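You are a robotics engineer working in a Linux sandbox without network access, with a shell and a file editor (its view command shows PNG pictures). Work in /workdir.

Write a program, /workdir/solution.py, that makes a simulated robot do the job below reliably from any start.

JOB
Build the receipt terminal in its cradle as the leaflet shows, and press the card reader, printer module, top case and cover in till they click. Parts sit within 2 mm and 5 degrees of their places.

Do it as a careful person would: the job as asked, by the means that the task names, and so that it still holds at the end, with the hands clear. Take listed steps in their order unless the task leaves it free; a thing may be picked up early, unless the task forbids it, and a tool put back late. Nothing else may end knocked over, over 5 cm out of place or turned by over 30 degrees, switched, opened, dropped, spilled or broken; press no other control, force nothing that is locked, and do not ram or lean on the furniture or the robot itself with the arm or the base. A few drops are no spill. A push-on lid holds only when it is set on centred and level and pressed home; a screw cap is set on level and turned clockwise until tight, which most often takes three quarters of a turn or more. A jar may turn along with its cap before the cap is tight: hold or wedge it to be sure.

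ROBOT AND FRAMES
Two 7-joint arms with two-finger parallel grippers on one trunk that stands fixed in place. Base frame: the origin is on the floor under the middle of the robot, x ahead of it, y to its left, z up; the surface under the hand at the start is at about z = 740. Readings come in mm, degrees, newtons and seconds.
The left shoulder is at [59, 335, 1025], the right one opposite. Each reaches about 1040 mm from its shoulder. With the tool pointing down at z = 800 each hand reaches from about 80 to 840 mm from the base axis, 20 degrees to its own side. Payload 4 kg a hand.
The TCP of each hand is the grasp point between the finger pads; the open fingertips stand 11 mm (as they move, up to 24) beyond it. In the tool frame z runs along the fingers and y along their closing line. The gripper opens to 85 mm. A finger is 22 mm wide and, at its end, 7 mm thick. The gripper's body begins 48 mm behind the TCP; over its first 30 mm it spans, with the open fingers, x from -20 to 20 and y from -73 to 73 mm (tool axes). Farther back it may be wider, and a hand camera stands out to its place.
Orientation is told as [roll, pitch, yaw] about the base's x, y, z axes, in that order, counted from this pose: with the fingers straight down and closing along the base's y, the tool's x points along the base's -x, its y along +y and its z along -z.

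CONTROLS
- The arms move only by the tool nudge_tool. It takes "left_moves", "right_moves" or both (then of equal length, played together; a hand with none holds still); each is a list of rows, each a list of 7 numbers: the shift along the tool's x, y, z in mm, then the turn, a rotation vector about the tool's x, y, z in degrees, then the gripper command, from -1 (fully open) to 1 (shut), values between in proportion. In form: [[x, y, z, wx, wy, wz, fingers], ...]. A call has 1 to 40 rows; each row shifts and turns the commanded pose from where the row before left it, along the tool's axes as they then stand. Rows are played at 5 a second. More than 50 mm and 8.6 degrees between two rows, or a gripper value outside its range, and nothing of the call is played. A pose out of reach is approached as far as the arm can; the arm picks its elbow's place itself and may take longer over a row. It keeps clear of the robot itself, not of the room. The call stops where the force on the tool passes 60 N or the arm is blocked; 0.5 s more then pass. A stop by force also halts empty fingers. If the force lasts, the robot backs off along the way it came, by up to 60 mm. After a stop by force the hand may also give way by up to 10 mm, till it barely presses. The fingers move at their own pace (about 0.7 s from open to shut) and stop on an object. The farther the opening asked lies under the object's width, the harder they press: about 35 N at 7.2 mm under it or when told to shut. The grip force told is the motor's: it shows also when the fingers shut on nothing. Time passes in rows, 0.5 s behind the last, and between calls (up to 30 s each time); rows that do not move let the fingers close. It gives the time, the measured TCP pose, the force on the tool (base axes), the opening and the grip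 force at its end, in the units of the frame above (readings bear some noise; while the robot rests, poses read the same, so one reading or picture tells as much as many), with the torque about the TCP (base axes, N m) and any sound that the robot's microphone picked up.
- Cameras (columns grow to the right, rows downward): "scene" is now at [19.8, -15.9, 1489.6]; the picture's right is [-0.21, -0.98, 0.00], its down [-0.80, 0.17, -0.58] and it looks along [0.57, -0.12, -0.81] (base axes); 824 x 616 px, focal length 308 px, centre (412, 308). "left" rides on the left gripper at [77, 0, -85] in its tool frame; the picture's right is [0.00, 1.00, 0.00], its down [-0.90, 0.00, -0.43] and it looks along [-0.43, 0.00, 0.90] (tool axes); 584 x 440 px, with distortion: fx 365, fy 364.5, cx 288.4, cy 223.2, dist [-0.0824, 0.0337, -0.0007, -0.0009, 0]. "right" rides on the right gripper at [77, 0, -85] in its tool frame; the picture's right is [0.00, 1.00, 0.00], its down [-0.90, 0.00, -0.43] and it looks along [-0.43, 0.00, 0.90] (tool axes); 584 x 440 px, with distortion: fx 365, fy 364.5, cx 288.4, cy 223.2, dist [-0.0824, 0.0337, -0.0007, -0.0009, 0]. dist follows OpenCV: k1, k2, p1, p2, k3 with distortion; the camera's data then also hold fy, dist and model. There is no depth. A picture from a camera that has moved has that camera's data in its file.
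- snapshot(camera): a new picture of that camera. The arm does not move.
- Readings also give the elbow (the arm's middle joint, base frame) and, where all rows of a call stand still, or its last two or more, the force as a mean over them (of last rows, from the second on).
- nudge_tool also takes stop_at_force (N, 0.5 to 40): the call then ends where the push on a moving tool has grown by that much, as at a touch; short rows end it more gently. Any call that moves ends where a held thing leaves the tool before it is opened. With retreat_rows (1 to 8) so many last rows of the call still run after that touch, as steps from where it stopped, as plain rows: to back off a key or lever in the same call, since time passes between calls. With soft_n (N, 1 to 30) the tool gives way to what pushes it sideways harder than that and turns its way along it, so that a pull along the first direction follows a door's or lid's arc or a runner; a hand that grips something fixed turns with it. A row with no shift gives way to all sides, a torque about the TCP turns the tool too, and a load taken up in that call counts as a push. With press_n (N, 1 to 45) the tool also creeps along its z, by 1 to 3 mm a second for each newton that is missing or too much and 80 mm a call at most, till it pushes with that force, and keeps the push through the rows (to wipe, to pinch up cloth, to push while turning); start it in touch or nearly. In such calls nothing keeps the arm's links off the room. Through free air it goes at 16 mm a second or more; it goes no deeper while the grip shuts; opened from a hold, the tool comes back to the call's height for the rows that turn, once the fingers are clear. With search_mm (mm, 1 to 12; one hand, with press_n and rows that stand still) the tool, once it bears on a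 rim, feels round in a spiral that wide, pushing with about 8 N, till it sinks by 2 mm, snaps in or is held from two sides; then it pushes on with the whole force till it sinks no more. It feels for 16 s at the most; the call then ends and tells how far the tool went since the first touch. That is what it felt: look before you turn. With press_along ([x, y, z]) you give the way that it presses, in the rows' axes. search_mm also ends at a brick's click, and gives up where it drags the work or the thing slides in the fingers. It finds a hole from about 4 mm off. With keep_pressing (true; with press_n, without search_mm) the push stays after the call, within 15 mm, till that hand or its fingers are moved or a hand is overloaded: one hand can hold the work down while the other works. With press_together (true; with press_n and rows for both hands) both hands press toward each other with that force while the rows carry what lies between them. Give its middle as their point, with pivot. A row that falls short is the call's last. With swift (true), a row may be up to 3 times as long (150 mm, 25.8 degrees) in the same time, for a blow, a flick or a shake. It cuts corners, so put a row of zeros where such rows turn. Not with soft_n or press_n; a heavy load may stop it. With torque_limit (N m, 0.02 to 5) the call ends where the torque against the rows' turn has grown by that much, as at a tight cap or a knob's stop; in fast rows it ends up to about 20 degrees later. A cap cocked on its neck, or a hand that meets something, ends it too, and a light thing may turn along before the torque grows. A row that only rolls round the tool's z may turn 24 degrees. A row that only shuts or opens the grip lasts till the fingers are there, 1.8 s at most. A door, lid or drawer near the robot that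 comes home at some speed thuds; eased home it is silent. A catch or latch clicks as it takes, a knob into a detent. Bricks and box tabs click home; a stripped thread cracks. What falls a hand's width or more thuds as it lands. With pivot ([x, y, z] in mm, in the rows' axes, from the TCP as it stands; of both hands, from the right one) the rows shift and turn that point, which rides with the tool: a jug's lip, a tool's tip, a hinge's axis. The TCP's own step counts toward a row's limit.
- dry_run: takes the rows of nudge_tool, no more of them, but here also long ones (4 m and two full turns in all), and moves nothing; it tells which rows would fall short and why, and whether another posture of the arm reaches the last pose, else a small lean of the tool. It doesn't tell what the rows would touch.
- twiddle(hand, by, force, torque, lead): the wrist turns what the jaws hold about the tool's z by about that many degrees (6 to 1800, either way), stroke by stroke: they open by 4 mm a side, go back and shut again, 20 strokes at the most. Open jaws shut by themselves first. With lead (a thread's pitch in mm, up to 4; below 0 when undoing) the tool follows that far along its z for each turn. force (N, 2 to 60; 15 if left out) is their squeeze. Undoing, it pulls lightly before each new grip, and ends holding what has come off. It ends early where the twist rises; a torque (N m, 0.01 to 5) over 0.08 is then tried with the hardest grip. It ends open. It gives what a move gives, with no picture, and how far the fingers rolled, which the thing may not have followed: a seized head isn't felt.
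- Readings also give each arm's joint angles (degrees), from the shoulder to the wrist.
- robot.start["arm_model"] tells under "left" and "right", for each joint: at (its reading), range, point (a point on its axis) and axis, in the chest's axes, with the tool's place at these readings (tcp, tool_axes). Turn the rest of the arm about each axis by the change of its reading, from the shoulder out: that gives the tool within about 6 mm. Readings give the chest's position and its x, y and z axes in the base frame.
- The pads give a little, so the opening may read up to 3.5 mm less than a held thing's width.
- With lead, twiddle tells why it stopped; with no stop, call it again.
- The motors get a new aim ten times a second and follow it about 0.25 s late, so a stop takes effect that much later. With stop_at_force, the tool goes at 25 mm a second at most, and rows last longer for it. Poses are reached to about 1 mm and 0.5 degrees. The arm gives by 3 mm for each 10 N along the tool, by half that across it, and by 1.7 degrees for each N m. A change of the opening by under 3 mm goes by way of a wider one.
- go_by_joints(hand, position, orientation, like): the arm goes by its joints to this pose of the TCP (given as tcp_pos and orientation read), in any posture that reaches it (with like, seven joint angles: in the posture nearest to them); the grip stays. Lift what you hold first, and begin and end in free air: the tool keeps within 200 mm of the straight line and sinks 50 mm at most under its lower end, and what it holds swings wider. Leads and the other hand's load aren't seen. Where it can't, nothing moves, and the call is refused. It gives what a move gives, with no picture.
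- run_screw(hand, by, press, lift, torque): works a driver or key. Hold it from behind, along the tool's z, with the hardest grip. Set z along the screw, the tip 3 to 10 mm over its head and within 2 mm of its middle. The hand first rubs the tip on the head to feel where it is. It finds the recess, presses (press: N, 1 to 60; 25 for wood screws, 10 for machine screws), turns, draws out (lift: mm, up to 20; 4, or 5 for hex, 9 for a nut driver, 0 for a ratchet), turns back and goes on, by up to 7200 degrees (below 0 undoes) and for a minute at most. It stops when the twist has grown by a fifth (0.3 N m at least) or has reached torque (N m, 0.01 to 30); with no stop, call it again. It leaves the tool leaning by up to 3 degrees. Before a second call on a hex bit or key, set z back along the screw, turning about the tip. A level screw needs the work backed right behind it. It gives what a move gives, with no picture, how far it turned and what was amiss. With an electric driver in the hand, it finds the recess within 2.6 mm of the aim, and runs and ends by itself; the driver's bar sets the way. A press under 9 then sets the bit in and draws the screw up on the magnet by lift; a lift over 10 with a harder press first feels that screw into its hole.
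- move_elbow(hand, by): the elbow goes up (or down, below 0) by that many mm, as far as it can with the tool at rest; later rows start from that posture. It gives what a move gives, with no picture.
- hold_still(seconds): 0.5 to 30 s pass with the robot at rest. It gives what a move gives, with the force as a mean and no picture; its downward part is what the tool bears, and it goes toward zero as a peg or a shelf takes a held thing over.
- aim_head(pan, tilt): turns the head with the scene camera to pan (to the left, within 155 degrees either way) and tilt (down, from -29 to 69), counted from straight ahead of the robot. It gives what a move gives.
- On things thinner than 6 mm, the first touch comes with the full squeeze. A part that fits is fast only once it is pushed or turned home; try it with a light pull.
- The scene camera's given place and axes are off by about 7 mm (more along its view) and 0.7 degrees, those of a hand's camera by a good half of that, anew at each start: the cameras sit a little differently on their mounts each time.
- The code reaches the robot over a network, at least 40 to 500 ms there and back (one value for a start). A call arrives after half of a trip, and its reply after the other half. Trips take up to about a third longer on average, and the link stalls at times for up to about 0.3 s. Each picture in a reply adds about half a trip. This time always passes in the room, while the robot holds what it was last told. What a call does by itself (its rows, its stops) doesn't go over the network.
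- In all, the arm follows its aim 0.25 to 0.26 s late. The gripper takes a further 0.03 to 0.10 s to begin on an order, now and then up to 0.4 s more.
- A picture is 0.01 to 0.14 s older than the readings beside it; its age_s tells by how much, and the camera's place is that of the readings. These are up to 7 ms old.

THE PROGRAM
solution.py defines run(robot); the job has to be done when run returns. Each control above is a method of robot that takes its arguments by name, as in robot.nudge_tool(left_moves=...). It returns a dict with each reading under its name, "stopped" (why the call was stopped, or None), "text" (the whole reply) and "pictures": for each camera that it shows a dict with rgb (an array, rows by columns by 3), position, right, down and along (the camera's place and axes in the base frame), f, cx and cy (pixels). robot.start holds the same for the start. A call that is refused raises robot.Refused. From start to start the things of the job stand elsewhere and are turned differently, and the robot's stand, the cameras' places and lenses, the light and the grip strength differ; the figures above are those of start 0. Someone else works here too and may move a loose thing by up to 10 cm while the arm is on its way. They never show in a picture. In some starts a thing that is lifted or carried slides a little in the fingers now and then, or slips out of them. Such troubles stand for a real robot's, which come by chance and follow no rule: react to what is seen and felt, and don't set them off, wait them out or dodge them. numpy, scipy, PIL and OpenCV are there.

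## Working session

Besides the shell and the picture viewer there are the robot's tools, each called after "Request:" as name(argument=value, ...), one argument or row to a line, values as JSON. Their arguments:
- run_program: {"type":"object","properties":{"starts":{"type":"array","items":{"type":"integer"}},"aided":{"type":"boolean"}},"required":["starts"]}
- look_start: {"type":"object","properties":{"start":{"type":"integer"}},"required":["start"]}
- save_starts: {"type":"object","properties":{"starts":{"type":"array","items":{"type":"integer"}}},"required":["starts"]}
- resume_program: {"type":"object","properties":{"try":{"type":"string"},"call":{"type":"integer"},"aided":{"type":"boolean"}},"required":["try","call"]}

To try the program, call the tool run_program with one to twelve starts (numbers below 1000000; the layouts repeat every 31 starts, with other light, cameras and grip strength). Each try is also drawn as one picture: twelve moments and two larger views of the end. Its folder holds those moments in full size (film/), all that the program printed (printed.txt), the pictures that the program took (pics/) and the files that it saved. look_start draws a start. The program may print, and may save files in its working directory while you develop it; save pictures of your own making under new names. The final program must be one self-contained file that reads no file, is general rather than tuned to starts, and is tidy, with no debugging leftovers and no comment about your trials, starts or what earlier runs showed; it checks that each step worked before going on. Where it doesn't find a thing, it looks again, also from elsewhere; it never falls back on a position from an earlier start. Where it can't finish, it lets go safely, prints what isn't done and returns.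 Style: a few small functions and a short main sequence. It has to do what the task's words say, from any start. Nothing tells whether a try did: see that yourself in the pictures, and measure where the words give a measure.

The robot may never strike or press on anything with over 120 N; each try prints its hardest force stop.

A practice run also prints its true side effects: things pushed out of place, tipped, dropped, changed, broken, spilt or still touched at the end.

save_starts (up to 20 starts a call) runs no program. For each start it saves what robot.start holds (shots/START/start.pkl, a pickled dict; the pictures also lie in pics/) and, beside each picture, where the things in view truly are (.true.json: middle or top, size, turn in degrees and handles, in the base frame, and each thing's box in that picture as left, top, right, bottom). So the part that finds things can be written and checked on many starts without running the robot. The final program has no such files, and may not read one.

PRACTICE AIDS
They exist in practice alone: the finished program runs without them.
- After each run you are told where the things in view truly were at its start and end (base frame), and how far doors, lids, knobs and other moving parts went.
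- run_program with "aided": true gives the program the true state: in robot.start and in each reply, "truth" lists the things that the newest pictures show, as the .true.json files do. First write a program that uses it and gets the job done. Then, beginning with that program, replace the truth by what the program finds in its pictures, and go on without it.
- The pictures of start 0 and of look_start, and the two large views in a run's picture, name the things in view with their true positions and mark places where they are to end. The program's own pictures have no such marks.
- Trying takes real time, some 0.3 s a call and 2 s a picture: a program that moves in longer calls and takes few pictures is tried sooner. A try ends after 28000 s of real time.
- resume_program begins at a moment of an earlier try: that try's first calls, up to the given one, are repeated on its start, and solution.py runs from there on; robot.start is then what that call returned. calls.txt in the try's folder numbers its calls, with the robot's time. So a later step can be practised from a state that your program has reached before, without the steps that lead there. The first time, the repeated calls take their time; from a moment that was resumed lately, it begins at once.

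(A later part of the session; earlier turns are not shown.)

Request:
run_program(
  starts=[99,100,101,102,103,104,105,106,107,108,109,110],
)

```text
start 99: the program ran to its end; ended at 1037 s after 490 calls; force stops 0; side effects: none; picture: runs/034_start99/film.png
truly, at the start (base frame, mm): green battery middle [599.0, 402.0, 749.0], turned -158.0 degrees; main board middle [560.0, 290.0, 757.0], turned -77.0 degrees; keypad middle [518.0, -166.0, 746.0], turned 133.0 degrees; display middle [683.0, -70.0, 745.0], turned -123.0 degrees; small paper roll middle [522.0, 128.0, 755.0], turned -168.0 degrees; card reader middle [495.0, 29.0, 745.0], turned -5.0 degrees; terminal printer module middle [714.0, 321.0, 756.0], turned 1.0 degrees; top case middle [791.0, -284.0, 756.0], turned 132.0 degrees; printer cover middle [797.0, -73.0, 757.0], turned 72.0 degrees; board rest middle [560.0, 290.0, 747.0], turned 11.0 degrees; bottom case middle [695.0, 60.0, 765.0], turned -90.0 degrees
truly, at the end (base frame, mm): keypad middle [627.0, 61.0, 782.0], turned -90.0 degrees; display middle [692.0, 60.0, 781.0], turned -90.0 degrees; top case middle [659.0, 60.0, 786.0], turned -90.0 degrees; printer cover middle [765.0, 60.0, 788.0], turned -90.0 degrees; board rest middle [560.0, 290.0, 747.0], turned 11.0 degrees; module nest middle [655.0, -475.0, 750.0], turned -86.0 degrees; bare printer module middle [778.0, -520.0, 756.0], turned 82.0 degrees
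Starting again: the paper roll is not in the fingers.
The terminal is built.

start 100: the program ran to its end; ended at 968 s after 533 calls; force stops 0; side effects: none; picture: runs/034_start100/film.png
truly, at the start (base frame, mm): green battery middle [406.0, -89.0, 749.0], turned 37.0 degrees; main board middle [643.0, 130.0, 757.0], turned -83.0 degrees; keypad middle [677.0, -284.0, 746.0], turned -175.0 degrees; display middle [605.0, -139.0, 745.0], turned -78.0 degrees; small paper roll middle [515.0, 222.0, 755.0], turned 175.0 degrees; card reader middle [616.0, 257.0, 745.0], turned 44.0 degrees; terminal printer module middle [819.0, 282.0, 756.0], turned -103.0 degrees; top case middle [528.0, -305.0, 756.0], turned -166.0 degrees; printer cover middle [710.0, -152.0, 757.0], turned -4.0 degrees; board rest middle [643.0, 130.0, 747.0], turned 5.0 degrees; roll rest middle [700.0, 280.0, 744.0], turned 0.0 degrees; bottom case middle [595.0, 10.0, 765.0], turned -90.0 degrees; module nest middle [555.0, -525.0, 750.0], turned -86.0 degrees
truly, at the end (base frame, mm): keypad middle [526.0, 10.0, 782.0], turned -90.0 degrees; display middle [592.0, 10.0, 781.0], turned -90.0 degrees; small paper roll middle [673.0, 11.0, 770.0], turned 90.0 degrees; terminal printer module middle [664.0, 10.0, 767.0], turned -90.0 degrees; top case middle [559.0, 10.0, 786.0], turned -90.0 degrees; printer cover middle [664.0, 10.0, 788.0], turned -90.0 degrees; module nest middle [555.0, -525.0, 750.0], turned -86.0 degrees; bare printer module middle [678.0, -570.0, 756.0], turned 82.0 degrees; roll rest middle [700.0, 280.0, 744.0], turned 0.0 degrees; board rest middle [643.0, 130.0, 747.0], turned 5.0 degrees
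Starting again: the card reader has slipped out.
Starting again: the card reader has slipped out.
Starting again: the fingers met something at the card reader.
Starting again: the cover has slipped out.
The terminal is built.

start 101: the program ran to its end; ended at 755 s after 401 calls; force stops 0; side effects: none; picture: runs/034_start101/film.png
truly, at the start (base frame, mm): green battery middle [398.0, 133.0, 749.0], turned 166.0 degrees; main board middle [515.0, 117.0, 757.0], turned -87.0 degrees; keypad middle [393.0, -100.0, 746.0], turned -66.0 degrees; display middle [438.0, -259.0, 745.0], turned -74.0 degrees; small paper roll middle [545.0, 193.0, 755.0], turned 92.0 degrees; card reader middle [582.0, 49.0, 745.0], turned -169.0 degrees; terminal printer module middle [691.0, 76.0, 756.0], turned 173.0 degrees; top case middle [598.0, -382.0, 756.0], turned -141.0 degrees; printer cover middle [575.0, -233.0, 757.0], turned 165.0 degrees; board rest middle [515.0, 117.0, 747.0], turned 1.0 degrees; bottom case middle [595.0, -90.0, 765.0], turned -90.0 degrees; roll rest middle [700.0, 180.0, 744.0], turned 0.0 degrees; yellow display cloth middle [815.0, 365.0, 754.0]
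truly, at the end (base frame, mm): keypad middle [527.0, -90.0, 782.0], turned -90.0 degrees; display middle [592.0, -90.0, 781.0], turned 90.0 degrees; small paper roll middle [674.0, -89.0, 770.0], turned -90.0 degrees; terminal printer module middle [665.0, -89.0, 767.0], turned -90.0 degrees; top case middle [560.0, -89.0, 786.0], turned -90.0 degrees; printer cover middle [665.0, -89.0, 788.0], turned -90.0 degrees; module nest middle [555.0, -625.0, 750.0], turned -86.0 degrees; board rest middle [515.0, 117.0, 747.0], turned 1.0 degrees; bare printer module middle [678.0, -670.0, 756.0], turned 82.0 degrees
Starting again: the case had ridden up on the cradle.
The terminal is built.

start 102: the program ran to its end; ended at 980 s after 473 calls; force stops 0; side effects: none; picture: runs/034_start102/film.png
truly, at the start (base frame, mm): green battery middle [447.0, 181.0, 749.0], turned -110.0 degrees; main board middle [572.0, 114.0, 757.0], turned -92.0 degrees; keypad middle [402.0, -235.0, 746.0], turned -119.0 degrees; display middle [510.0, -361.0, 745.0], turned 148.0 degrees; small paper roll middle [552.0, 239.0, 755.0], turned -57.0 degrees; card reader middle [430.0, 51.0, 745.0], turned 161.0 degrees; terminal printer module middle [669.0, 17.0, 756.0], turned -40.0 degrees; top case middle [648.0, -370.0, 756.0], turned -169.0 degrees; printer cover middle [689.0, -220.0, 757.0], turned -159.0 degrees; board rest middle [572.0, 114.0, 747.0], turned -4.0 degrees; bottom case middle [595.0, -90.0, 765.0], turned -90.0 degrees; roll rest middle [700.0, 180.0, 744.0], turned 0.0 degrees
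truly, at the end (base frame, mm): keypad middle [526.0, -89.0, 782.0], turned -90.0 degrees; display middle [592.0, -89.0, 781.0], turned -90.0 degrees; small paper roll middle [673.0, -89.0, 770.0], turned 90.0 degrees; terminal printer module middle [664.0, -89.0, 767.0], turned -90.0 degrees; top case middle [559.0, -89.0, 786.0], turned -90.0 degrees; printer cover middle [664.0, -89.0, 788.0], turned -90.0 degrees; module nest middle [555.0, -625.0, 750.0], turned -86.0 degrees; bare printer module middle [678.0, -670.0, 756.0], turned 82.0 degrees; board rest middle [572.0, 114.0, 747.0], turned -4.0 degrees; bottom case middle [595.0, -89.0, 765.0], turned -90.0 degrees
Starting again: the battery has slipped out.
Starting again: the battery is not in the fingers.
The terminal is built.

start 103: the program ran to its end; ended at 748 s after 437 calls; force stops 0; side effects: none; picture: runs/034_start103/film.png
truly, at the start (base frame, mm): green battery middle [387.0, -87.0, 749.0], turned -58.0 degrees; main board middle [584.0, 77.0, 757.0], turned -64.0 degrees; keypad middle [418.0, -202.0, 746.0], turned -170.0 degrees; display middle [653.0, -299.0, 745.0], turned -143.0 degrees; small paper roll middle [734.0, 203.0, 755.0], turned -85.0 degrees; card reader middle [522.0, -251.0, 745.0], turned 75.0 degrees; terminal printer module middle [730.0, 39.0, 756.0], turned -112.0 degrees; top case middle [518.0, -435.0, 756.0], turned 71.0 degrees; printer cover middle [775.0, -274.0, 757.0], turned -87.0 degrees; bottom case middle [645.0, -140.0, 765.0], turned -90.0 degrees; module nest middle [605.0, -675.0, 750.0], turned -86.0 degrees
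truly, at the end (base frame, mm): keypad middle [578.0, -139.0, 782.0], turned -90.0 degrees; display middle [643.0, -139.0, 781.0], turned -90.0 degrees; small paper roll middle [724.0, -139.0, 770.0], turned -90.0 degrees; top case middle [610.0, -139.0, 786.0], turned -90.0 degrees; printer cover middle [715.0, -139.0, 788.0], turned -89.0 degrees; module nest middle [605.0, -675.0, 750.0], turned -86.0 degrees; bottom case middle [646.0, -139.0, 765.0], turned -90.0 degrees
The terminal is built.

start 104: the program ran to its end; ended at 816 s after 405 calls; force stops 0; side effects: none; picture: runs/034_start104/film.png
truly, at the start (base frame, mm): green battery middle [727.0, 174.0, 749.0], turned -84.0 degrees; main board middle [468.0, 280.0, 757.0], turned -74.0 degrees; keypad middle [463.0, -78.0, 746.0], turned -15.0 degrees; display middle [399.0, 144.0, 745.0], turned -149.0 degrees; small paper roll middle [611.0, 359.0, 755.0], turned 171.0 degrees; card reader middle [597.0, -59.0, 745.0], turned 81.0 degrees; terminal printer module middle [635.0, 239.0, 756.0], turned -97.0 degrees; top case middle [387.0, -223.0, 756.0], turned 137.0 degrees; printer cover middle [701.0, -182.0, 757.0], turned 172.0 degrees; bottom case middle [595.0, 60.0, 765.0], turned -90.0 degrees; module nest middle [555.0, -475.0, 750.0], turned -86.0 degrees; roll rest middle [700.0, 330.0, 744.0], turned 0.0 degrees; pink display cloth middle [844.0, -262.0, 760.0]
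truly, at the end (base frame, mm): keypad middle [527.0, 61.0, 782.0], turned -90.0 degrees; display middle [592.0, 60.0, 781.0], turned -90.0 degrees; small paper roll middle [673.0, 62.0, 770.0], turned 90.0 degrees; terminal printer module middle [665.0, 61.0, 767.0], turned -90.0 degrees; top case middle [559.0, 61.0, 786.0], turned -90.0 degrees; printer cover middle [665.0, 61.0, 788.0], turned -90.0 degrees; module nest middle [555.0, -475.0, 750.0], turned -86.0 degrees; board rest middle [468.0, 280.0, 747.0], turned 14.0 degrees; bare printer module middle [678.0, -520.0, 756.0], turned 82.0 degrees; roll rest middle [700.0, 330.0, 744.0], turned 0.0 degrees
Starting again: the keypad is not in the fingers.
The terminal is built.

start 105: the program ran to its end; ended at 1125 s after 604 calls; force stops 0; side effects: none; picture: runs/034_start105/film.png
truly, at the start (base frame, mm): green battery middle [662.0, 258.0, 749.0], turned 131.0 degrees; main board middle [534.0, 121.0, 757.0], turned -89.0 degrees; keypad middle [386.0, -113.0, 746.0], turned 149.0 degrees; display middle [626.0, -399.0, 745.0], turned -6.0 degrees; small paper roll middle [542.0, 235.0, 755.0], turned -82.0 degrees; card reader middle [603.0, 15.0, 745.0], turned -24.0 degrees; terminal printer module middle [698.0, 52.0, 756.0], turned -71.0 degrees; top case middle [488.0, -379.0, 756.0], turned -164.0 degrees; printer cover middle [656.0, -228.0, 757.0], turned -76.0 degrees; bottom case middle [595.0, -90.0, 765.0], turned -90.0 degrees; board rest middle [534.0, 121.0, 747.0], turned -1.0 degrees; roll rest middle [700.0, 180.0, 744.0], turned 0.0 degrees; terminal leaflet middle [882.0, -57.0, 873.0], turned -91.0 degrees; yellow display cloth middle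 [815.0, 365.0, 754.0]
truly, at the end (base frame, mm): keypad middle [526.0, -90.0, 782.0], turned -90.0 degrees; display middle [591.0, -90.0, 781.0], turned 90.0 degrees; small paper roll middle [672.0, -89.0, 770.0], turned -90.0 degrees; terminal printer module middle [664.0, -90.0, 767.0], turned -90.0 degrees; top case middle [559.0, -90.0, 786.0], turned -90.0 degrees; printer cover middle [664.0, -90.0, 788.0], turned -90.0 degrees; module nest middle [555.0, -625.0, 750.0], turned -86.0 degrees; board rest middle [534.0, 121.0, 747.0], turned -1.0 degrees; bare printer module middle [678.0, -670.0, 756.0], turned 82.0 degrees; bottom case middle [594.0, -90.0, 765.0], turned -90.0 degrees
Starting again: the printer module has slipped out.
Starting again: the printer module is not in the fingers.
Starting again: the display has slipped out.
Starting again: the display is not in the fingers.
Starting again: the display has slipped out.
The terminal is built.

start 106: the program ran to its end; ended at 741 s after 420 calls; force stops 0; side effects: none; picture: runs/034_start106/film.png
truly, at the start (base frame, mm): green battery middle [487.0, 99.0, 749.0], turned 21.0 degrees; main board middle [618.0, 147.0, 757.0], turned -69.0 degrees; keypad middle [456.0, -15.0, 746.0], turned -124.0 degrees; display middle [618.0, -175.0, 745.0], turned -111.0 degrees; small paper roll middle [841.0, 211.0, 755.0], turned 23.0 degrees; card reader middle [593.0, 247.0, 745.0], turned 70.0 degrees; terminal printer module middle [742.0, 113.0, 756.0], turned 7.0 degrees; top case middle [657.0, -339.0, 756.0], turned 141.0 degrees; printer cover middle [760.0, -172.0, 757.0], turned -81.0 degrees; bottom case middle [645.0, -40.0, 765.0], turned -90.0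 degrees; board rest middle [618.0, 147.0, 747.0], turned 19.0 degrees; roll rest middle [750.0, 230.0, 744.0], turned 0.0 degrees
truly, at the end (base frame, mm): keypad middle [576.0, -39.0, 782.0], turned -90.0 degrees; display middle [641.0, -39.0, 781.0], turned -90.0 degrees; small paper roll middle [723.0, -39.0, 770.0], turned 90.0 degrees; top case middle [609.0, -39.0, 786.0], turned -90.0 degrees; printer cover middle [714.0, -39.0, 788.0], turned -90.0 degrees; module nest middle [605.0, -575.0, 750.0], turned -86.0 degrees; board rest middle [618.0, 147.0, 747.0], turned 19.0 degrees; bare printer module middle [728.0, -620.0, 756.0], turned 82.0 degrees
The terminal is built.

start 107: the program ran to its end; ended at 883 s after 400 calls; force stops 0; side effects: none; picture: runs/034_start107/film.png
truly, at the start (base frame, mm): green battery middle [588.0, 350.0, 749.0], turned 121.0 degrees; main board middle [625.0, 243.0, 757.0], turned -81.0 degrees; keypad middle [461.0, 69.0, 746.0], turned -81.0 degrees; display middle [501.0, -140.0, 745.0], turned 73.0 degrees; small paper roll middle [764.0, 209.0, 755.0], turned -6.0 degrees; card reader middle [483.0, 183.0, 745.0], turned -68.0 degrees; terminal printer module middle [669.0, 119.0, 756.0], turned -141.0 degrees; top case middle [514.0, -266.0, 756.0], turned 68.0 degrees; printer cover middle [661.0, -135.0, 757.0], turned -108.0 degrees; board rest middle [625.0, 243.0, 747.0], turned 7.0 degrees; roll rest middle [750.0, 280.0, 744.0], turned 0.0 degrees; bottom case middle [645.0, 10.0, 765.0], turned -90.0 degrees; yellow display cloth middle [865.0, 465.0, 754.0]
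truly, at the end (base frame, mm): keypad middle [578.0, 11.0, 782.0], turned -90.0 degrees; display middle [642.0, 10.0, 781.0], turned -90.0 degrees; small paper roll middle [723.0, 10.0, 770.0], turned 90.0 degrees; terminal printer module middle [715.0, 10.0, 767.0], turned -90.0 degrees; top case middle [610.0, 10.0, 786.0], turned -90.0 degrees; printer cover middle [715.0, 10.0, 788.0], turned -90.0 degrees; module nest middle [605.0, -525.0, 750.0], turned -86.0 degrees; board rest middle [625.0, 242.0, 747.0], turned 7.0 degrees; bare printer module middle [728.0, -570.0, 756.0], turned 82.0 degrees; roll rest middle [750.0, 280.0, 744.0], turned 0.0 degrees
The terminal is built.

start 108: the program ran to its end; ended at 663 s after 412 calls; force stops 0; side effects: none; picture: runs/034_start108/film.png
truly, at the start (base frame, mm): green battery middle [369.0, -20.0, 749.0], turned -26.0 degrees; main board middle [458.0, 142.0, 757.0], turned -94.0 degrees; keypad middle [535.0, -175.0, 746.0], turned -147.0 degrees; display middle [646.0, 150.0, 745.0], turned 88.0 degrees; small paper roll middle [520.0, 347.0, 755.0], turned -57.0 degrees; card reader middle [529.0, 247.0, 745.0], turned -73.0 degrees; terminal printer module middle [745.0, 186.0, 756.0], turned -95.0 degrees; top case middle [432.0, -314.0, 756.0], turned -123.0 degrees; printer cover middle [678.0, -125.0, 757.0], turned -159.0 degrees; board rest middle [458.0, 142.0, 747.0], turned -6.0 degrees; bottom case middle [595.0, 10.0, 765.0], turned -90.0 degrees; roll rest middle [700.0, 280.0, 744.0], turned 0.0 degrees
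truly, at the end (base frame, mm): keypad middle [527.0, 10.0, 782.0], turned -90.0 degrees; display middle [593.0, 9.0, 781.0], turned 90.0 degrees; small paper roll middle [674.0, 10.0, 770.0], turned 90.0 degrees; terminal printer module middle [665.0, 10.0, 767.0], turned -90.0 degrees; top case middle [560.0, 10.0, 786.0], turned -90.0 degrees; printer cover middle [665.0, 10.0, 788.0], turned -90.0 degrees; module nest middle [555.0, -525.0, 750.0], turned -86.0 degrees; bare printer module middle [678.0, -570.0, 756.0], turned 82.0 degrees; board rest middle [458.0, 142.0, 747.0], turned -6.0 degrees; roll rest middle [700.0, 280.0, 744.0], turned 0.0 degrees
The terminal is built.

start 109: the program ran to its end; ended at 779 s after 394 calls; force stops 0; side effects: none; picture: runs/034_start109/film.png
truly, at the start (base frame, mm): green battery middle [713.0, 69.0, 749.0], turned -103.0 degrees; main board middle [517.0, 116.0, 757.0], turned -58.0 degrees; keypad middle [388.0, -137.0, 746.0], turned -172.0 degrees; display middle [581.0, -171.0, 745.0], turned -141.0 degrees; small paper roll middle [682.0, 130.0, 755.0], turned 6.0 degrees; card reader middle [637.0, 192.0, 745.0], turned 117.0 degrees; terminal printer module middle [804.0, 235.0, 756.0], turned 74.0 degrees; top case middle [662.0, -322.0, 756.0], turned 118.0 degrees; printer cover middle [695.0, -171.0, 757.0], turned -79.0 degrees; board rest middle [517.0, 116.0, 747.0], turned 30.0 degrees; bottom case middle [595.0, -40.0, 765.0], turned -90.0 degrees; roll rest middle [700.0, 230.0, 744.0], turned 0.0 degrees; terminal leaflet middle [889.0, -40.0, 873.0], turned -90.0 degrees
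truly, at the end (base frame, mm): keypad middle [528.0, -39.0, 782.0], turned -90.0 degrees; display middle [592.0, -40.0, 781.0], turned 90.0 degrees; small paper roll middle [674.0, -39.0, 770.0], turned 90.0 degrees; terminal printer module middle [665.0, -40.0, 767.0], turned -90.0 degrees; top case middle [560.0, -40.0, 786.0], turned -90.0 degrees; printer cover middle [665.0, -40.0, 788.0], turned -90.0 degrees; module nest middle [555.0, -575.0, 750.0], turned -86.0 degrees; bare printer module middle [678.0, -620.0, 756.0], turned 82.0 degrees; board rest middle [517.0, 116.0, 747.0], turned 30.0 degrees; roll rest middle [700.0, 230.0, 744.0], turned 0.0 degrees
The terminal is built.

start 110: the program ran to its end; ended at 777 s after 415 calls; force stops 0; side effects: none; picture: runs/034_start110/film.png
truly, at the start (base frame, mm): green battery middle [590.0, -210.0, 749.0], turned -23.0 degrees; main board middle [543.0, 149.0, 757.0], turned -95.0 degrees; keypad middle [400.0, 44.0, 746.0], turned -102.0 degrees; display middle [473.0, -262.0, 745.0], turned 68.0 degrees; small paper roll middle [408.0, -37.0, 755.0], turned -5.0 degrees; card reader middle [706.0, 275.0, 745.0], turned -141.0 degrees; terminal printer module middle [721.0, 84.0, 756.0], turned 134.0 degrees; top case middle [637.0, -407.0, 756.0], turned 152.0 degrees; printer cover middle [678.0, -251.0, 757.0], turned -99.0 degrees; board rest middle [543.0, 149.0, 747.0], turned -7.0 degrees; bottom case middle [595.0, -90.0, 765.0], turned -90.0 degrees; roll rest middle [700.0, 180.0, 744.0], turned 0.0 degrees
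truly, at the end (base frame, mm): main board middle [559.0, -89.0, 773.0], turned -90.0 degrees; keypad middle [527.0, -89.0, 782.0], turned -90.0 degrees; display middle [591.0, -89.0, 781.0], turned 90.0 degrees; small paper roll middle [673.0, -89.0, 770.0], turned -90.0 degrees; terminal printer module middle [664.0, -89.0, 767.0], turned -90.0 degrees; top case middle [559.0, -89.0, 786.0], turned -90.0 degrees; printer cover middle [664.0, -89.0, 788.0], turned -90.0 degrees; module nest middle [555.0, -625.0, 750.0], turned -86.0 degrees; board rest middle [543.0, 149.0, 747.0], turned -7.0 degrees; bare printer module middle [678.0, -670.0, 756.0], turned 82.0 degrees
The terminal is built.
```

```bash
cd /workdir; for s in 100 101 104 105; do bash dev/sum.sh 034_start$s | cut -c1-260; done; bash dev/sum.sh 034 | grep -E '^==|^paper|centre|^cover' | cut -c1-200
```

```text
== 034_start100

card l0 
  ## Starting again: the card reader has slipped out. #0p24 ASKEW(616.6,256.8,740.0,-0.5,-0.2,134.0 m0.89) lv0.89
card l0 
  ## Starting again: the card reader has slipped out. #1p32 ASKEW(519.5,6.5,755.0,-0.2,-0.3,19.1 m0.85) lv0.0
card r130 STAGE [-0. 0. 2.5] 0 [21. 7. -0.] [23. -0. 0.] [365.08 9.96 740. 0. 0. 0. ]
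  ## Starting again: the fingers met something at the card reader. #2p37 ASKEW(519.7,6.8,754.7,0.0,-0.2,19.1 m0.84) lv-0.0
card r139 STAGE [-0. 0. 2.5] 0 [21. 7. -0.] [23. -0. 0.] [365.08 9.96 740. 0. 0. 0. ] SLID(0.0,0.3,-1.5,-3.0,0.3,0.1 s1.0)
card l0  SLID(0.2,-0.2,-1.0,-0.4,-1.4,0.0 s0.9) L(-0.8,-0.2,0.6) F(0.2)! I(-0.1,-0.0,0.4 t0.8 s0.9 c-0.5,-0.5)
batte l0  SLID(-0.5,0.3,-1.6,0.9,2.8,-0.0 s0.73) L(-0.0,0.3,0.5) I(-0.3,-0.2,0.2 t0.5 s0.81 c-0.6,-0.5)
main l0  L(0.3,0.4,-0.5) I(-0.6,-0.1,0.5 t0.7 s0.73 c-0.7,-0.4)
print l12  SLID(-0.9,-0.1,-0.5,-0.2,1.1,0.3 s0.55) L(0.2,-0.1,3.5) SLID(0.3,-0.1,0.3,0.1,-0.2,-0.1 s0.47) L(0.2,-0.0,1.3) P! I(0.8,0.3,0.4 t0.9 s0.56 c0.1,-0.6)
keypa r0  SLID(0.1,-0.3,-2.2,-0.1,-0.2,-0.1 s0.75) L(-0.1,-0.2,0.8) I(-0.0,-0.1,0.3 t1.3 s0.87 c0.1,-0.5)
displ r0  L(-0.2,-0.1,0.2) I(0.2,-0.1,0.5 t0.1 s0.89 c0.3,-0.4)
top r0  L(-0.8,0.6,1.3) P! I(-0.6,0.5,0.9 t0.3 s0.85 c0.1,-0.0)
paper l3  SLID(-0.5,0.1,0.9,-0.2,-0.0,-0.2 s1.0) L(-0.1,-0.2,0.9) I(-0.3,0.6,1.0 t0.2 s0.83 c0.4,0.5)
cover r5 
  ## Starting again: the cover has slipped out. #3p106 ASKEW(704.1,-113.4,740.4,-0.5,0.4,150.7 m0.89) lv0.89
cover r12  I(-0.2,0.4,0.4 t0.4 s0.98 c0.1,-0.2) L(-0.2,0.2,1.2) P! I(-0.0,-0.1,0.6 t0.8 s0.95 c-0.2,-0.4)
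  ## The terminal is built.
== 034_start101

card l0  L(0.7,0.2,0.2) F(0.0)! I(-0.1,0.2,-0.1 t0.5 s0.88 c-0.6,0.6)
batte l0  L(0.4,0.4,-0.1) I(-0.4,-0.2,0.1 t1.0 s0.8 c-0.6,0.7)
main l0  L(0.6,0.5,-0.2) I(-0.8,0.5,-0.0 t0.5 s0.78 c-0.5,0.6)
print l11  L(0.5,0.5,-0.0)! I(-0.0,-0.2,0.3 t0.4 s0.6 c-0.6,0.8)
keypa l0  L(0.1,-0.0,0.4) I(0.0,-0.1,0.5 t0.5 s0.89 c-0.7,0.4)
displ r0  L(0.1,0.1,0.7) I(0.1,-0.3,-0.0 t0.5 s0.84 c-0.4,0.7)
top r0  L(0.4,-0.2,1.3) P! I(-0.4,0.2,0.5 t0.3 s0.86 c0.9,0.3)
paper l12  L(-0.6,0.1,0.3) I(-0.3,0.3,0.6 t0.1 s0.88 c0.8,1.0)
cover r0  L(-1.3,1.2,4.5) L(0.7,0.7,1.3) P!
  ## Starting again: the case had ridden up on the cradle. #0p84 ASKEW(665.2,-89.0,770.1,-0.2,0.2,-0.3 m0.89) lv0.0
  ## in place cover I(0.0,-0.0,0.1 t0.3 s0.91 c0.8,0.9)
  ## The terminal is built.
== 034_start104

card l0  SLID(-0.5,0.1,-2.3,0.8,0.1,-0.1 s0.94) L(0.1,-0.3,-0.1) F(0.0)! I(-0.1,0.1,0.4 t0.8 s0.91 c0.7,0.0)
batte l0  L(-0.1,0.7,-0.1) I(-0.0,0.4,-0.1 t0.7 s0.88 c0.5,0.6)
main l0  L(0.2,0.3,-0.2) I(-0.6,0.4,0.2 t0.4 s0.74 c0.1,0.8)
print l0  L(-0.0,0.2,1.4) P! I(0.9,0.1,0.5 t1.1 s0.58 c0.2,0.8)
keypa l0 
  ## Starting again: the keypad is not in the fingers. #0p52 ASKEW(526.0,60.9,776.1,-0.0,-0.6,0.0 m0.82) lv-0.0
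  ## in place keypad I(-0.5,0.2,0.3 t1.2 s0.83 c0.1,0.7)
displ l0  I(-0.5,0.3,0.1 t1.2 s0.86 c0.2,0.8) L(0.1,-0.6,0.4) I(0.4,-0.3,0.4 t0.1 s0.84 c0.1,0.7)
top r0  L(-0.2,0.2,1.5) P! I(-0.4,0.3,0.4 t0.4 s0.87 c0.4,0.7)
paper l0  SLID(-0.5,-0.1,-1.2,-0.0,0.0,0.3 s1.0) L(0.3,-0.4,-0.2) I(-0.2,0.7,0.9 t0.3 s0.93 c0.2,1.0)
cover r12  L(0.8,-0.8,4.3) L(-0.0,0.7,1.7) P! I(-0.4,0.7,-0.2 t0.2 s0.95 c0.7,0.1)
  ## The terminal is built.
== 034_start105

card l0  L(0.0,0.3,-0.1) F(0.2)! I(-0.1,0.1,0.4 t0.4 s0.94 c-0.4,0.4)
batte l0  L(-0.1,-0.4,-0.1) I(-0.5,-0.4,0.1 t0.8 s0.91 c-0.6,0.3)
main l0  L(0.1,-0.4,-0.7) I(-0.5,-0.4,0.4 t0.8 s0.76 c-0.2,-0.1)
print r10 
  ## Starting again: the printer module has slipped out. #0p45 ASKEW(696.9,53.1,740.6,0.1,-1.1,19.1 m0.75) lv0.75
print r10  I(-0.3,-0.3,0.3 t0.4 s0.81 c-0.1,-0.2)
  ## Starting again: the printer module is not in the fingers. #1p53 ASKEW(664.4,-81.9,767.0,18.1,-29.0,-3.1 m0.72) lv0.32
print r31 STAGE [1.5 0. 23. ] 1 [18. -5. 0.] [0. 24. -0.] [404.53 30.21 740. 0. 0. 0. ] SLID(0.5,-0.2,-2.8,-0.1,-0.7,0.3 s0.71)
print r0  I(-0.4,-0.5,-0.3 t0.3 s0.81 c-0.4,-0.3) SLID(1.7,0.2,-2.3,0.3,-3.6,-0.0 s0.76) L(1.5,-0.3,1.1) P! I(1.0,-0.3,1.0 t1.3 s0.73 c0.4,-0.4)
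keypa l0  L(0.1,-0.2,0.3) I(-0.1,-0.2,-0.0 t0.5 s0.9 c0.3,-0.2)
displ r0 
  ## Starting again: the display has slipped out.
  close display [606.95 -220.11 740. -0. -0. -128.4 ] 0.5 #2p80 ASKEW(605.9,-216.7,759.1,-5.9,-24.7,53.8 m0.87) lv0.42
displ r28 STAGE [0. 1. -0.] 0 [7. -22. 0.] [2. -0. 0.] [384.52 9.68 740. 0. 0. 0. ]
  ## Starting again: the display is not in the fingers.
  close display [605.09 -223.54 740. 0. 0. 51.92] 0.49 #3p86 ASKEW(609.0,-214.5,757.5,-7.0,-21.6,53.8 m0.85) lv0.42
displ r29 STAGE [0. 24.5 -3. ] 0 [4. -21. 0.] [1. -0. 0.] [384.52 9.68 740. 0. 0. 0. ]
displ r0  I(-0.3,-0.4,-0.1 t1.5 s0.91 c0.5,-0.2)
  ## Starting again: the display has slipped out. #4p99 ASKEW(382.5,9.3,739.9,-0.2,0.1,-0.0 m0.85) lv0.84
displ r0  I(-0.2,-0.3,0.2 t1.5 s0.89 c0.1,-0.4) L(-0.3,-0.1,0.5) I(-0.2,-0.1,0.8 t0.5 s0.86 c-0.4,-0.1)
top r0  SLID(-1.0,0.3,-4.0,0.2,1.7,0.3 s0.68) L(0.4,1.2,10.1) L(-0.4,0.5,1.4) P! I(-0.4,0.1,0.5 t0.1 s0.86 c-0.4,-0.0)
paper l12  L(-0.3,0.6,0.9) I(-0.2,0.6,0.2 t0.3 s0.95 c-0.1,0.2)
cover r0  L(-0.4,-0.1,1.4) P! I(0.2,-0.1,0.2 t0.4 s0.92 c-0.4,-0.4)
  ## The terminal is built.
== 034_start100
paper l3  SLID(-0.5,0.1,0.9,-0.2,-0.0,-0.2 s1.0) L(-0.1,-0.2,0.9) I(-0.3,0.6,1.0 t0.2 s0.83 c0.4,0.5)
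cover r5 
cover r12  I(-0.2,0.4,0.4 t0.4 s0.98 c0.1,-0.2) L(-0.2,0.2,1.2) P! I(-0.0,-0.1,0.6 t0.8 s0.95 c-0.2,-0.4)
== 034_start101
paper l12  L(-0.6,0.1,0.3) I(-0.3,0.3,0.6 t0.1 s0.88 c0.8,1.0)
cover r0  L(-1.3,1.2,4.5) L(0.7,0.7,1.3) P!
== 034_start102
paper l12  L(1.4,0.2,0.1) I(-0.2,-0.1,1.2 t0.3 s0.84 c-0.5,0.9)
cover r0  L(0.4,0.3,14.9) SLID(-0.3,-0.6,-0.5,-0.3,1.3,-0.3 s0.72) L(0.9,0.6,13.5) SLID(-1.9,0.1,0.1,-0.1,3.0,0.1 s0.77) L(0.8,0.1,12.9) SLID(-3.0,-0.2,0.3,-0.2,4.5,0.0 s0.82) L(0.7,-0.8,1.4) P! I(0.2
== 034_start103
paper l16 STAGE [0 0 20] 1 [0. -4. 0.] [0. -4. 0.] [474.68 -0.19 740. 0. 0. 0. ]
paper r3  L(-1.1,-1.2,1.6) I(0.2,-0.2,0.6 t0.2 s0.93 c-0.3,0.1)
cover r6  L(2.0,-0.1,1.4) P! F(-1.1) P P! I(0.4,0.0,0.5 t0.3 s0.9 c0.8,-0.8)
== 034_start104
paper l0  SLID(-0.5,-0.1,-1.2,-0.0,0.0,0.3 s1.0) L(0.3,-0.4,-0.2) I(-0.2,0.7,0.9 t0.3 s0.93 c0.2,1.0)
cover r12  L(0.8,-0.8,4.3) L(-0.0,0.7,1.7) P! I(-0.4,0.7,-0.2 t0.2 s0.95 c0.7,0.1)
== 034_start105
paper l12  L(-0.3,0.6,0.9) I(-0.2,0.6,0.2 t0.3 s0.95 c-0.1,0.2)
cover r0  L(-0.4,-0.1,1.4) P! I(0.2,-0.1,0.2 t0.4 s0.92 c-0.4,-0.4)
== 034_start106
paper l37 STAGE [0. 0. 9.] 0 [9. -21. 0.] [-23. -0. 0.] [434.59 0.11 740. 0. 0. 0. ]
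paper r9  SLID(0.3,0.2,-3.8,0.1,-0.0,0.2 s1.0) L(-0.1,-0.3,-2.8) I(-0.1,0.3,0.2 t0.4 s0.89 c-0.2,-0.0)
cover r8  L(0.0,0.1,0.8) P! I(0.0,0.1,0.2 t0.6 s0.96 c-0.3,-0.8)
== 034_start107
paper l29 STAGE [0. 0. 9.] 0 [-1. -7. 0.] [8. -0. 0.] [434.72 -9.45 740. 0. 0. 0. ]
paper l10  L(1.8,-0.1,0.4) I(-0.1,0.3,0.6 t0.2 s0.88 c0.5,0.5)
cover r12  L(-1.0,-0.4,2.6) L(0.4,-0.2,1.2) P! I(-0.1,1.2,0.7 t0.3 s0.97 c0.9,-1.2)
== 034_start108
paper l3  SLID(-0.5,-0.3,0.8,-0.2,-0.0,-0.1 s1.0) L(-1.5,-0.2,1.2) I(-0.3,0.6,1.4 t0.4 s0.9 c0.1,-0.3)
cover r5  L(-0.2,-0.7,15.7) L(1.2,0.2,1.1) P! I(0.1,0.0,0.1 t0.2 s0.94 c0.8,0.0)
== 034_start109
paper l8  SLID(-1.0,0.2,0.6,0.0,0.0,0.1 s1.0) L(1.4,-0.2,0.7) I(-0.4,1.1,0.1 t0.4 s0.9 c-0.1,0.7)
cover r0  L(1.8,-0.3,1.4) P! I(-0.2,-0.1,0.2 t0.3 s0.92 c0.9,0.1)
== 034_start110
paper r0  L(-0.1,0.1,1.6) I(-0.3,0.3,0.2 t0.4 s0.94 c-0.1,0.4)
cover r0  L(1.0,0.2,1.1) P! I(0.2,-0.3,0.1 t0.1 s0.92 c-0.3,0.4)
== 034_start99
paper l13 
paper l23  L(-0.8,0.1,1.2) I(-0.1,-0.7,0.6 t0.2 s0.91 c-0.5,0.3)
cover r41 STAGE [0 0 26] 1 [-7. -23. 0.] [0. 24. -0.] [464.63 -0.33 740. 0. 0. 0. ]
cover l12  L(0.4,0.0,1.9) P! I(0.6,-0.5,-0.1 t0.2 s0.97 c-0.3,0.3)
```

```bash
cd /workdir; sed -n '/plan cover/,$p' runs/034_start101/trace.txt | cut -c1-170 | sed -n '20,62p'; echo; sed -n '/plan cover/,$p' runs/034_start103/trace.txt | cut -c1-170 | sed -n '15,70p'; echo; sed -n '/plan cover/,$p' runs/034_start102/trace.txt | cut -c1-170 | grep -v '^   fit'| sed -n '8,70p'
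```

```text
350 r 1 666.8 -89.8 844.8 | 0.3 0.1 -0.3 F 0.4 -0.9 -0.1 w 31.8  
351 r 1 666.9 -89.0 845.8 | -0.2 0.1 -0.3 F 0.0 -0.3 -0.4 w 31.8  
352 r 26 stop_a=4 664.2 -88.4 824.1 | 0.3 0.4 -0.2 F 0.6 0.9 0.6 w 31.8 FORCE 
lowered cover [0 0] [-1.27  1.18  4.5   0.2   0.3   0.16] False
353 r 1 664.2 -89.4 826.9 | 0.3 0.4 -0.2 F 0.4 0.4 0.5 w 31.8  
355 pic 81 right [664.2 -89.4 826.8] F [0.38, -0.06, -0.26]
   fit 105 pic 81 COVER [-0.34  0.1   0.63 -0.08  0.23  0.05] s 0.83
   fit 106 pic 81 COVER [-0.37  0.09  0.67 -0.14  0.26  0.03] s 0.83
in hand [ 0.21  0.02 -0.09 -0.03 -0.13  0.09] 0.83
   fit 107 pic 81 COVER [ 0.09 -0.01  0.    0.    0.    0.08] s 0.83
   held [ 0.09 -0.01  0.    0.    0.    0.08] [1.8]
356 r 1 665.3 -89.8 826.6 | 0.2 -0.1 -0.7 F -0.4 0.2 -0.1 w 31.8  
357 r 7 stop_a=4 665.7 -88.4 820.9 | -0.3 0.0 -0.2 F -0.5 -0.7 0.8 w 31.8  
lowered cover [0 0] [ 0.67  0.67  1.3  -0.4  -0.1   0.24] False
358 r 7 665.5 -89.2 819.7 | 0.0 0.0 -0.2 F -1.7 -1.5 0.8 w 31.8  snap
pushed [665.5  -89.2  819.7    0.31 180.     0.  ] True
359 r 1 665.6 -87.9 819.5 | 0.0 0.1 -0.2 F 0.0 -0.2 0.6 w 38.1  
360 r 6 665.7 -88.2 865.7 | 0.0 0.0 -0.2 F -0.5 -0.6 -0.3 w 38.1  
361 r 17 680.5 -71.9 917.8 | -0.1 -0.3 -133.0 F 0.1 0.1 0.3 w 85.4  
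363 pic 82 right [680.5 -71.9 917.8] F [0.14, -0.29, 0.01]
364 r 16 643.9 -84.1 917.6 | 0.0 0.2 -12.9 F 0.3 0.1 -0.8 w 85.4  
366 pic 83 right [643.9 -84.2 917.5] F [-0.12, -0.01, -0.13]
   fit 108 pic 82 CASE [0.08 0.05 0.   0.   0.   0.3 ] s 0.71
   fit 109 pic 82 CASE [-1.43  0.68  1.28  0.08  0.17  0.39] s 0.92
367 r 5 469.7 -90.7 842.9 | -0.2 -0.6 0.0 F -0.2 -0.1 -0.6 w 0.1  
368 r 19 stop_a=4 470.7 -90.8 787.5 | -0.1 -0.2 0.0 F 1.0 -0.1 0.9 w 0.1  
369 r 9 stop_a=6 479.4 -91.0 787.7 | -0.1 -0.2 0.0 F -0.9 0.5 -0.2 w 0.1 FORCE 
370 r 7 476.7 -91.2 843.3 | 0.0 -0.3 0.0 F 0.2 0.4 0.1 w 0.1  
371 r 12 509.9 -12.3 844.0 | -0.1 -0.2 -90.0 F 0.2 -0.2 -0.5 w 0.1  
372 r 19 stop_a=4 509.8 -12.3 788.1 | -0.1 -0.2 -89.8 F 0.4 0.4 -0.4 w 0.1  
373 r 19 stop_a=6 509.5 -36.2 789.0 | 0.0 0.1 -89.7 F 1.2 4.2 -0.6 w 0.1  
374 r 7 510.0 -36.2 844.1 | 0.0 -0.2 -89.8 F 0.6 1.0 1.5 w 0.1  
375 r 23 509.6 -165.5 844.4 | -0.1 -0.3 89.8 F 1.0 0.5 0.1 w 0.1  
376 r 19 stop_a=4 509.7 -166.3 788.7 | 0.0 -0.3 90.0 F 0.1 0.1 -0.1 w 0.1  
377 r 19 stop_a=6 509.8 -143.1 788.4 | 0.0 0.0 89.9 F 0.1 -0.1 0.0 w 0.1 FORCE 
378 r 7 509.5 -146.1 844.3 | 0.0 0.0 89.9 F -0.3 0.4 -0.6 w 0.1  
## Starting again: the case had ridden up on the cradle.
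381 r 18 677.4 -75.0 870.5 | 0.0 0.0 -132.8 F 0.1 0.1 0.3 w 84.8  
383 pic 84 right [677.5 -75.3 870.9] F [-0.04, -0.04, -0.46]
384 r 16 648.3 -86.5 871.9 | 0.0 -0.1 -12.8 F -0.3 0.3 -0.3 w 84.8  
386 pic 85 right [648.3 -86.1 871.7] F [0.14, 0.05, -0.05]
   fit 110 pic 84 COVER [9.89 0.5  0.   0.   0.   2.31] s 0.18
   fit 111 pic 84 COVER [-6.42  5.12  0.    0.    0.    0.49] s 0.2

408 r 4 712.0 -141.2 875.2 | -0.1 8.0 -179.6 F 0.7 0.1 -0.8 w 32.0  
409 r 7 stop_a=4 709.9 -139.3 849.2 | -0.1 7.9 -179.5 F -0.1 -0.1 -0.2 w 32.0  
411 pic 85 right [ 710.1 -139.6  849.7] F [-0.17, -0.16, -0.63]
   fit 111 pic 85 COVER [ 0.33 -0.1   0.5  -0.15  0.59  0.01] s 0.79
   fit 112 pic 85 COVER [ 0.38 -0.11  0.62 -0.14  1.07  0.07] s 0.79
in hand [ 0.2  -0.01  0.33  0.16  0.87 -0.03] 0.79
   fit 113 pic 85 COVER [ 0.05  0.01  0.   -0.   -0.   -0.07] s 0.79
   held [ 0.05  0.01  0.    0.   -0.   -0.07] [1.75]
412 r 1 711.2 -138.9 846.0 | 0.0 8.4 -179.5 F -0.2 -0.6 -1.0 w 32.0  
413 r 1 713.3 -139.2 846.6 | 0.0 8.3 -179.4 F -0.6 0.5 -0.4 w 32.0  
414 r 1 712.6 -137.8 848.4 | 0.0 8.4 -179.0 F -0.5 0.4 -0.3 w 32.0  
415 r 1 710.5 -139.7 845.6 | -0.1 7.8 -179.5 F 0.0 -0.1 -0.3 w 32.0  
416 r 24 stop_a=4 712.7 -139.2 822.4 | 0.0 8.1 -179.0 F -0.6 0.5 -1.3 w 32.0  
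lowered cover [0 0] [ 1.99 -0.15  1.39 -0.    0.1   0.31] False
417 r 7 711.7 -139.1 821.0 | 0.0 8.3 -179.1 F -1.5 0.0 -3.9 w 32.0  snap
pushed [ 711.7  -139.1   821.   -179.46   -1.41  -13.02] True
418 r 1 711.8 -139.2 820.8 | 0.0 8.3 -179.0 F -0.2 0.4 -1.1 w 38.1  pop
419 r 6 713.2 -139.7 869.2 | 0.0 8.4 -179.0 F -0.2 -0.5 -0.3 w 38.1  
420 r 1 711.3 -137.6 865.1 | 0.0 8.3 -179.0 F 0.5 -0.7 0.3 w 38.1  
421 r 1 709.7 -137.6 872.5 | 0.0 8.3 -179.5 F 0.1 -0.3 0.3 w 0.0  
422 r 3 710.6 -137.6 849.8 | 0.0 8.3 -179.5 F 0.0 -0.8 -0.2 w 0.0  
423 r 1 711.0 -140.1 853.9 | -0.1 7.8 -179.5 F -0.4 -0.3 0.5 w 0.0  
424 r 1 710.4 -139.2 852.6 | 0.4 7.8 -180.0 F 0.2 0.3 0.1 w 0.0  
425 r 18 stop_a=3 711.1 -139.5 829.8 | -0.1 7.8 -179.5 F 0.9 0.6 0.4 w 0.0 FORCE 
fingertips [ 0.31  0.35 -1.1   0.11 -0.2  -0.05] False
426 r 7 710.5 -139.5 829.9 | -0.1 8.0 -179.5 F 0.6 0.8 -0.5 w 0.0  
pushed [ 710.5  -139.5   829.9  -179.43   -0.79  -12.55] False
427 r 13 709.4 -139.1 829.9 | -0.2 8.0 -179.5 F -0.6 0.2 0.4 w 0.0  snap
pushed [ 709.4  -139.1   829.9  -179.33   -0.8   -12.54] True
428 r 5 709.9 -140.0 876.6 | -0.2 8.0 -179.5 F -0.5 0.7 -0.3 w 0.0  
429 r 6 719.4 -129.0 918.4 | 2.6 5.4 -138.0 F -0.5 -0.8 -0.6 w 85.5  
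431 pic 86 right [ 719.6 -129.   918.7] F [0.05, 0.11, 0.33]
432 r 16 693.4 -132.1 917.2 | 0.2 -0.1 -18.1 F -0.1 0.3 -0.1 w 85.5  
434 pic 87 right [ 693.4 -132.1  917.1] F [0.2, -0.06, -0.19]
   fit 114 pic 86 CASE [ 1.11 -0.83  0.    0.    0.    0.53] s 0.88
   fit 115 pic 86 CASE [ 0.01 -1.76 -0.17 -0.36  2.51  0.33] s 0.92
   fit 116 pic 86 COVER [ 0.42  0.03  0.54 -0.12  0.28 -0.33] s 0.9
inspect cover [ 0.42  0.03  0.54 -0.12  0.28 -0.33] 0.9 case [ 0.82 -0.76  0.    0.    0.    0.83]
## The terminal is built.
437 r 12 400.9 -438.7 961.1 | 0.2 0.1 -39.8 F -0.4 0.3 -0.1 w 85.5  

428 pic 97 right [ 688.9 -220.3  789.3] F [-0.1, -0.16, -0.03]
429 r 6 688.3 -220.2 872.5 | -0.2 0.1 -69.4 F -0.6 -0.4 -1.1 w 32.0  
430 r 9 664.2 -86.8 872.9 | -0.3 0.0 0.0 F 0.2 -0.3 -0.4 w 32.0  
431 r 7 stop_a=4 664.9 -89.4 848.5 | -0.3 0.0 -0.2 F 0.0 -0.7 0.3 w 32.0  
433 pic 98 right [665.  -89.3 849. ] F [0.4, 0.04, -0.63]
in hand [ 0.04  0.1   0.08 -0.03 -0.    0.01] 0.85
   held [ 0.08  0.08  0.    0.   -0.    0.01] [1.71]
434 r 1 665.0 -88.7 845.0 | -0.3 0.0 -0.1 F -0.2 -0.9 -1.3 w 32.0  
435 r 1 665.0 -88.5 844.8 | -0.3 0.0 -0.2 F 0.0 0.2 0.7 w 32.0  
436 r 1 666.3 -89.8 846.1 | -0.2 0.0 -0.2 F 0.2 -0.1 -0.5 w 32.0  
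437 r 1 665.2 -88.5 844.4 | 0.3 0.5 -0.2 F 0.0 0.7 0.1 w 32.0  
438 r 25 stop_a=4 664.5 -88.6 834.2 | -0.2 0.1 -0.2 F -0.3 -0.6 -0.4 w 32.0 FORCE 
lowered cover [0 0] [ 0.43  0.35 14.9  -0.    0.   -0.05] False
439 r 1 664.4 -88.3 837.3 | -0.2 0.0 -0.1 F 0.8 -0.6 -0.5 w 32.0  
441 pic 99 right [664.4 -88.3 837.1] F [0.0, -0.11, -0.44]
in hand [-0.29 -0.58 -0.49 -0.33  1.3  -0.27] 0.72
   held [ 0.34 -0.18 -0.    0.    0.   -0.14] [1.62]
442 r 1 665.7 -88.5 836.9 | -0.2 0.0 -0.2 F -0.4 0.2 -1.0 w 32.0  
443 r 1 664.1 -88.9 835.8 | -0.3 0.1 0.3 F -0.7 -0.4 -1.0 w 32.0  
444 r 1 666.1 -89.5 835.9 | -0.2 0.3 0.0 F -1.2 -0.9 -1.2 w 32.0  
445 r 1 665.2 -89.3 837.7 | -0.2 0.2 0.0 F 0.3 -0.5 -0.1 w 32.0  
446 r 18 stop_a=4 664.8 -88.2 832.8 | -0.2 0.3 0.0 F -0.5 0.3 -0.2 w 32.0 FORCE 
lowered cover [0 0] [ 0.89  0.57 13.5  -0.    0.2   0.02] False
447 r 1 664.0 -88.1 835.7 | -0.2 0.2 0.0 F 1.4 -0.5 -0.3 w 32.0  
449 pic 100 right [664.1 -88.1 835.7] F [0.52, -0.1, -0.29]
in hand [-1.88  0.11  0.1  -0.12  3.02  0.07] 0.77
   held [ 0.23  0.28  0.   -0.    0.    0.14] [1.51]
450 r 1 663.9 -89.3 835.8 | -0.2 0.2 0.0 F -0.3 0.8 0.3 w 32.0  
451 r 1 664.4 -89.0 835.0 | -0.2 -0.3 -0.5 F 0.3 0.0 0.5 w 32.0  
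452 r 1 663.1 -89.2 835.5 | -0.2 0.2 0.0 F 0.1 0.8 0.6 w 32.0  
453 r 1 664.1 -89.1 834.6 | -0.2 0.2 0.0 F -0.3 -0.5 -0.9 w 32.0  
454 r 15 stop_a=4 664.4 -89.0 832.2 | -0.2 0.2 0.0 F -0.6 -0.9 -0.6 w 32.0 FORCE 
lowered cover [-1.  0.] [ 0.81  0.05 12.9  -0.    0.1   0.16] False
455 r 1 664.5 -87.8 835.9 | -0.2 0.2 0.0 F 0.6 0.4 -1.4 w 32.0  
457 pic 101 right [664.4 -88.  835.6] F [-0.35, -0.22, -0.54]
in hand [-3.02 -0.18  0.32 -0.19  4.51  0.  ] 0.82
   held [-2.93 -0.28  0.31 -0.19  4.51 -0.02] [1.42 1.61]
458 r 1 664.7 -89.8 835.4 | 0.0 -4.5 -0.4 F 0.2 -0.1 -0.3 w 32.0  
459 r 1 665.9 -88.9 835.2 | 0.1 -4.6 -0.4 F 0.5 0.8 -0.6 w 32.0  
460 r 1 664.8 -89.0 834.9 | 0.1 -4.1 0.1 F 0.0 0.3 0.0 w 32.0  
461 r 15 stop_a=4 663.2 -89.7 820.4 | 0.0 -4.5 0.1 F -0.2 0.1 0.1 w 32.0  
lowered cover [1. 0.] [ 0.71 -0.75  1.37  0.01 -0.09  0.24] False
462 r 7 662.9 -89.1 819.3 | -0.1 -4.6 0.1 F 1.4 -0.1 -1.5 w 32.0  snap
pushed [662.9  -89.1  819.3   -0.15 175.4   -0.15] True
463 r 1 663.3 -89.3 820.5 | -0.1 -4.6 0.1 F 0.1 -0.3 -0.4 w 38.0  
464 r 6 661.0 -89.3 864.7 | -0.1 -4.6 0.1 F 0.4 0.7 -0.8 w 38.0  
465 r 17 677.6 -72.9 917.7 | 0.1 -0.2 -133.3 F -1.1 0.1 -0.6 w 85.4  
467 pic 102 right [677.7 -72.7 918.2] F [0.13, -0.1, -0.02]
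468 r 16 644.0 -84.0 916.5 | 0.0 -0.1 -12.9 F -0.7 -0.1 0.5 w 85.4  
470 pic 103 right [644.  -83.6 916.4] F [0.21, 0.09, -0.04]
inspect cover [ 0.25  0.21  0.46 -0.1   0.39 -0.02] 0.92 case [-0.21  0.43  0.    0.    0.    0.03]
## The terminal is built.
473 r 12 400.7 -440.6 960.4 | 0.2 0.3 -39.7 F -0.4 0.8 -0.1 w 85.4  
```

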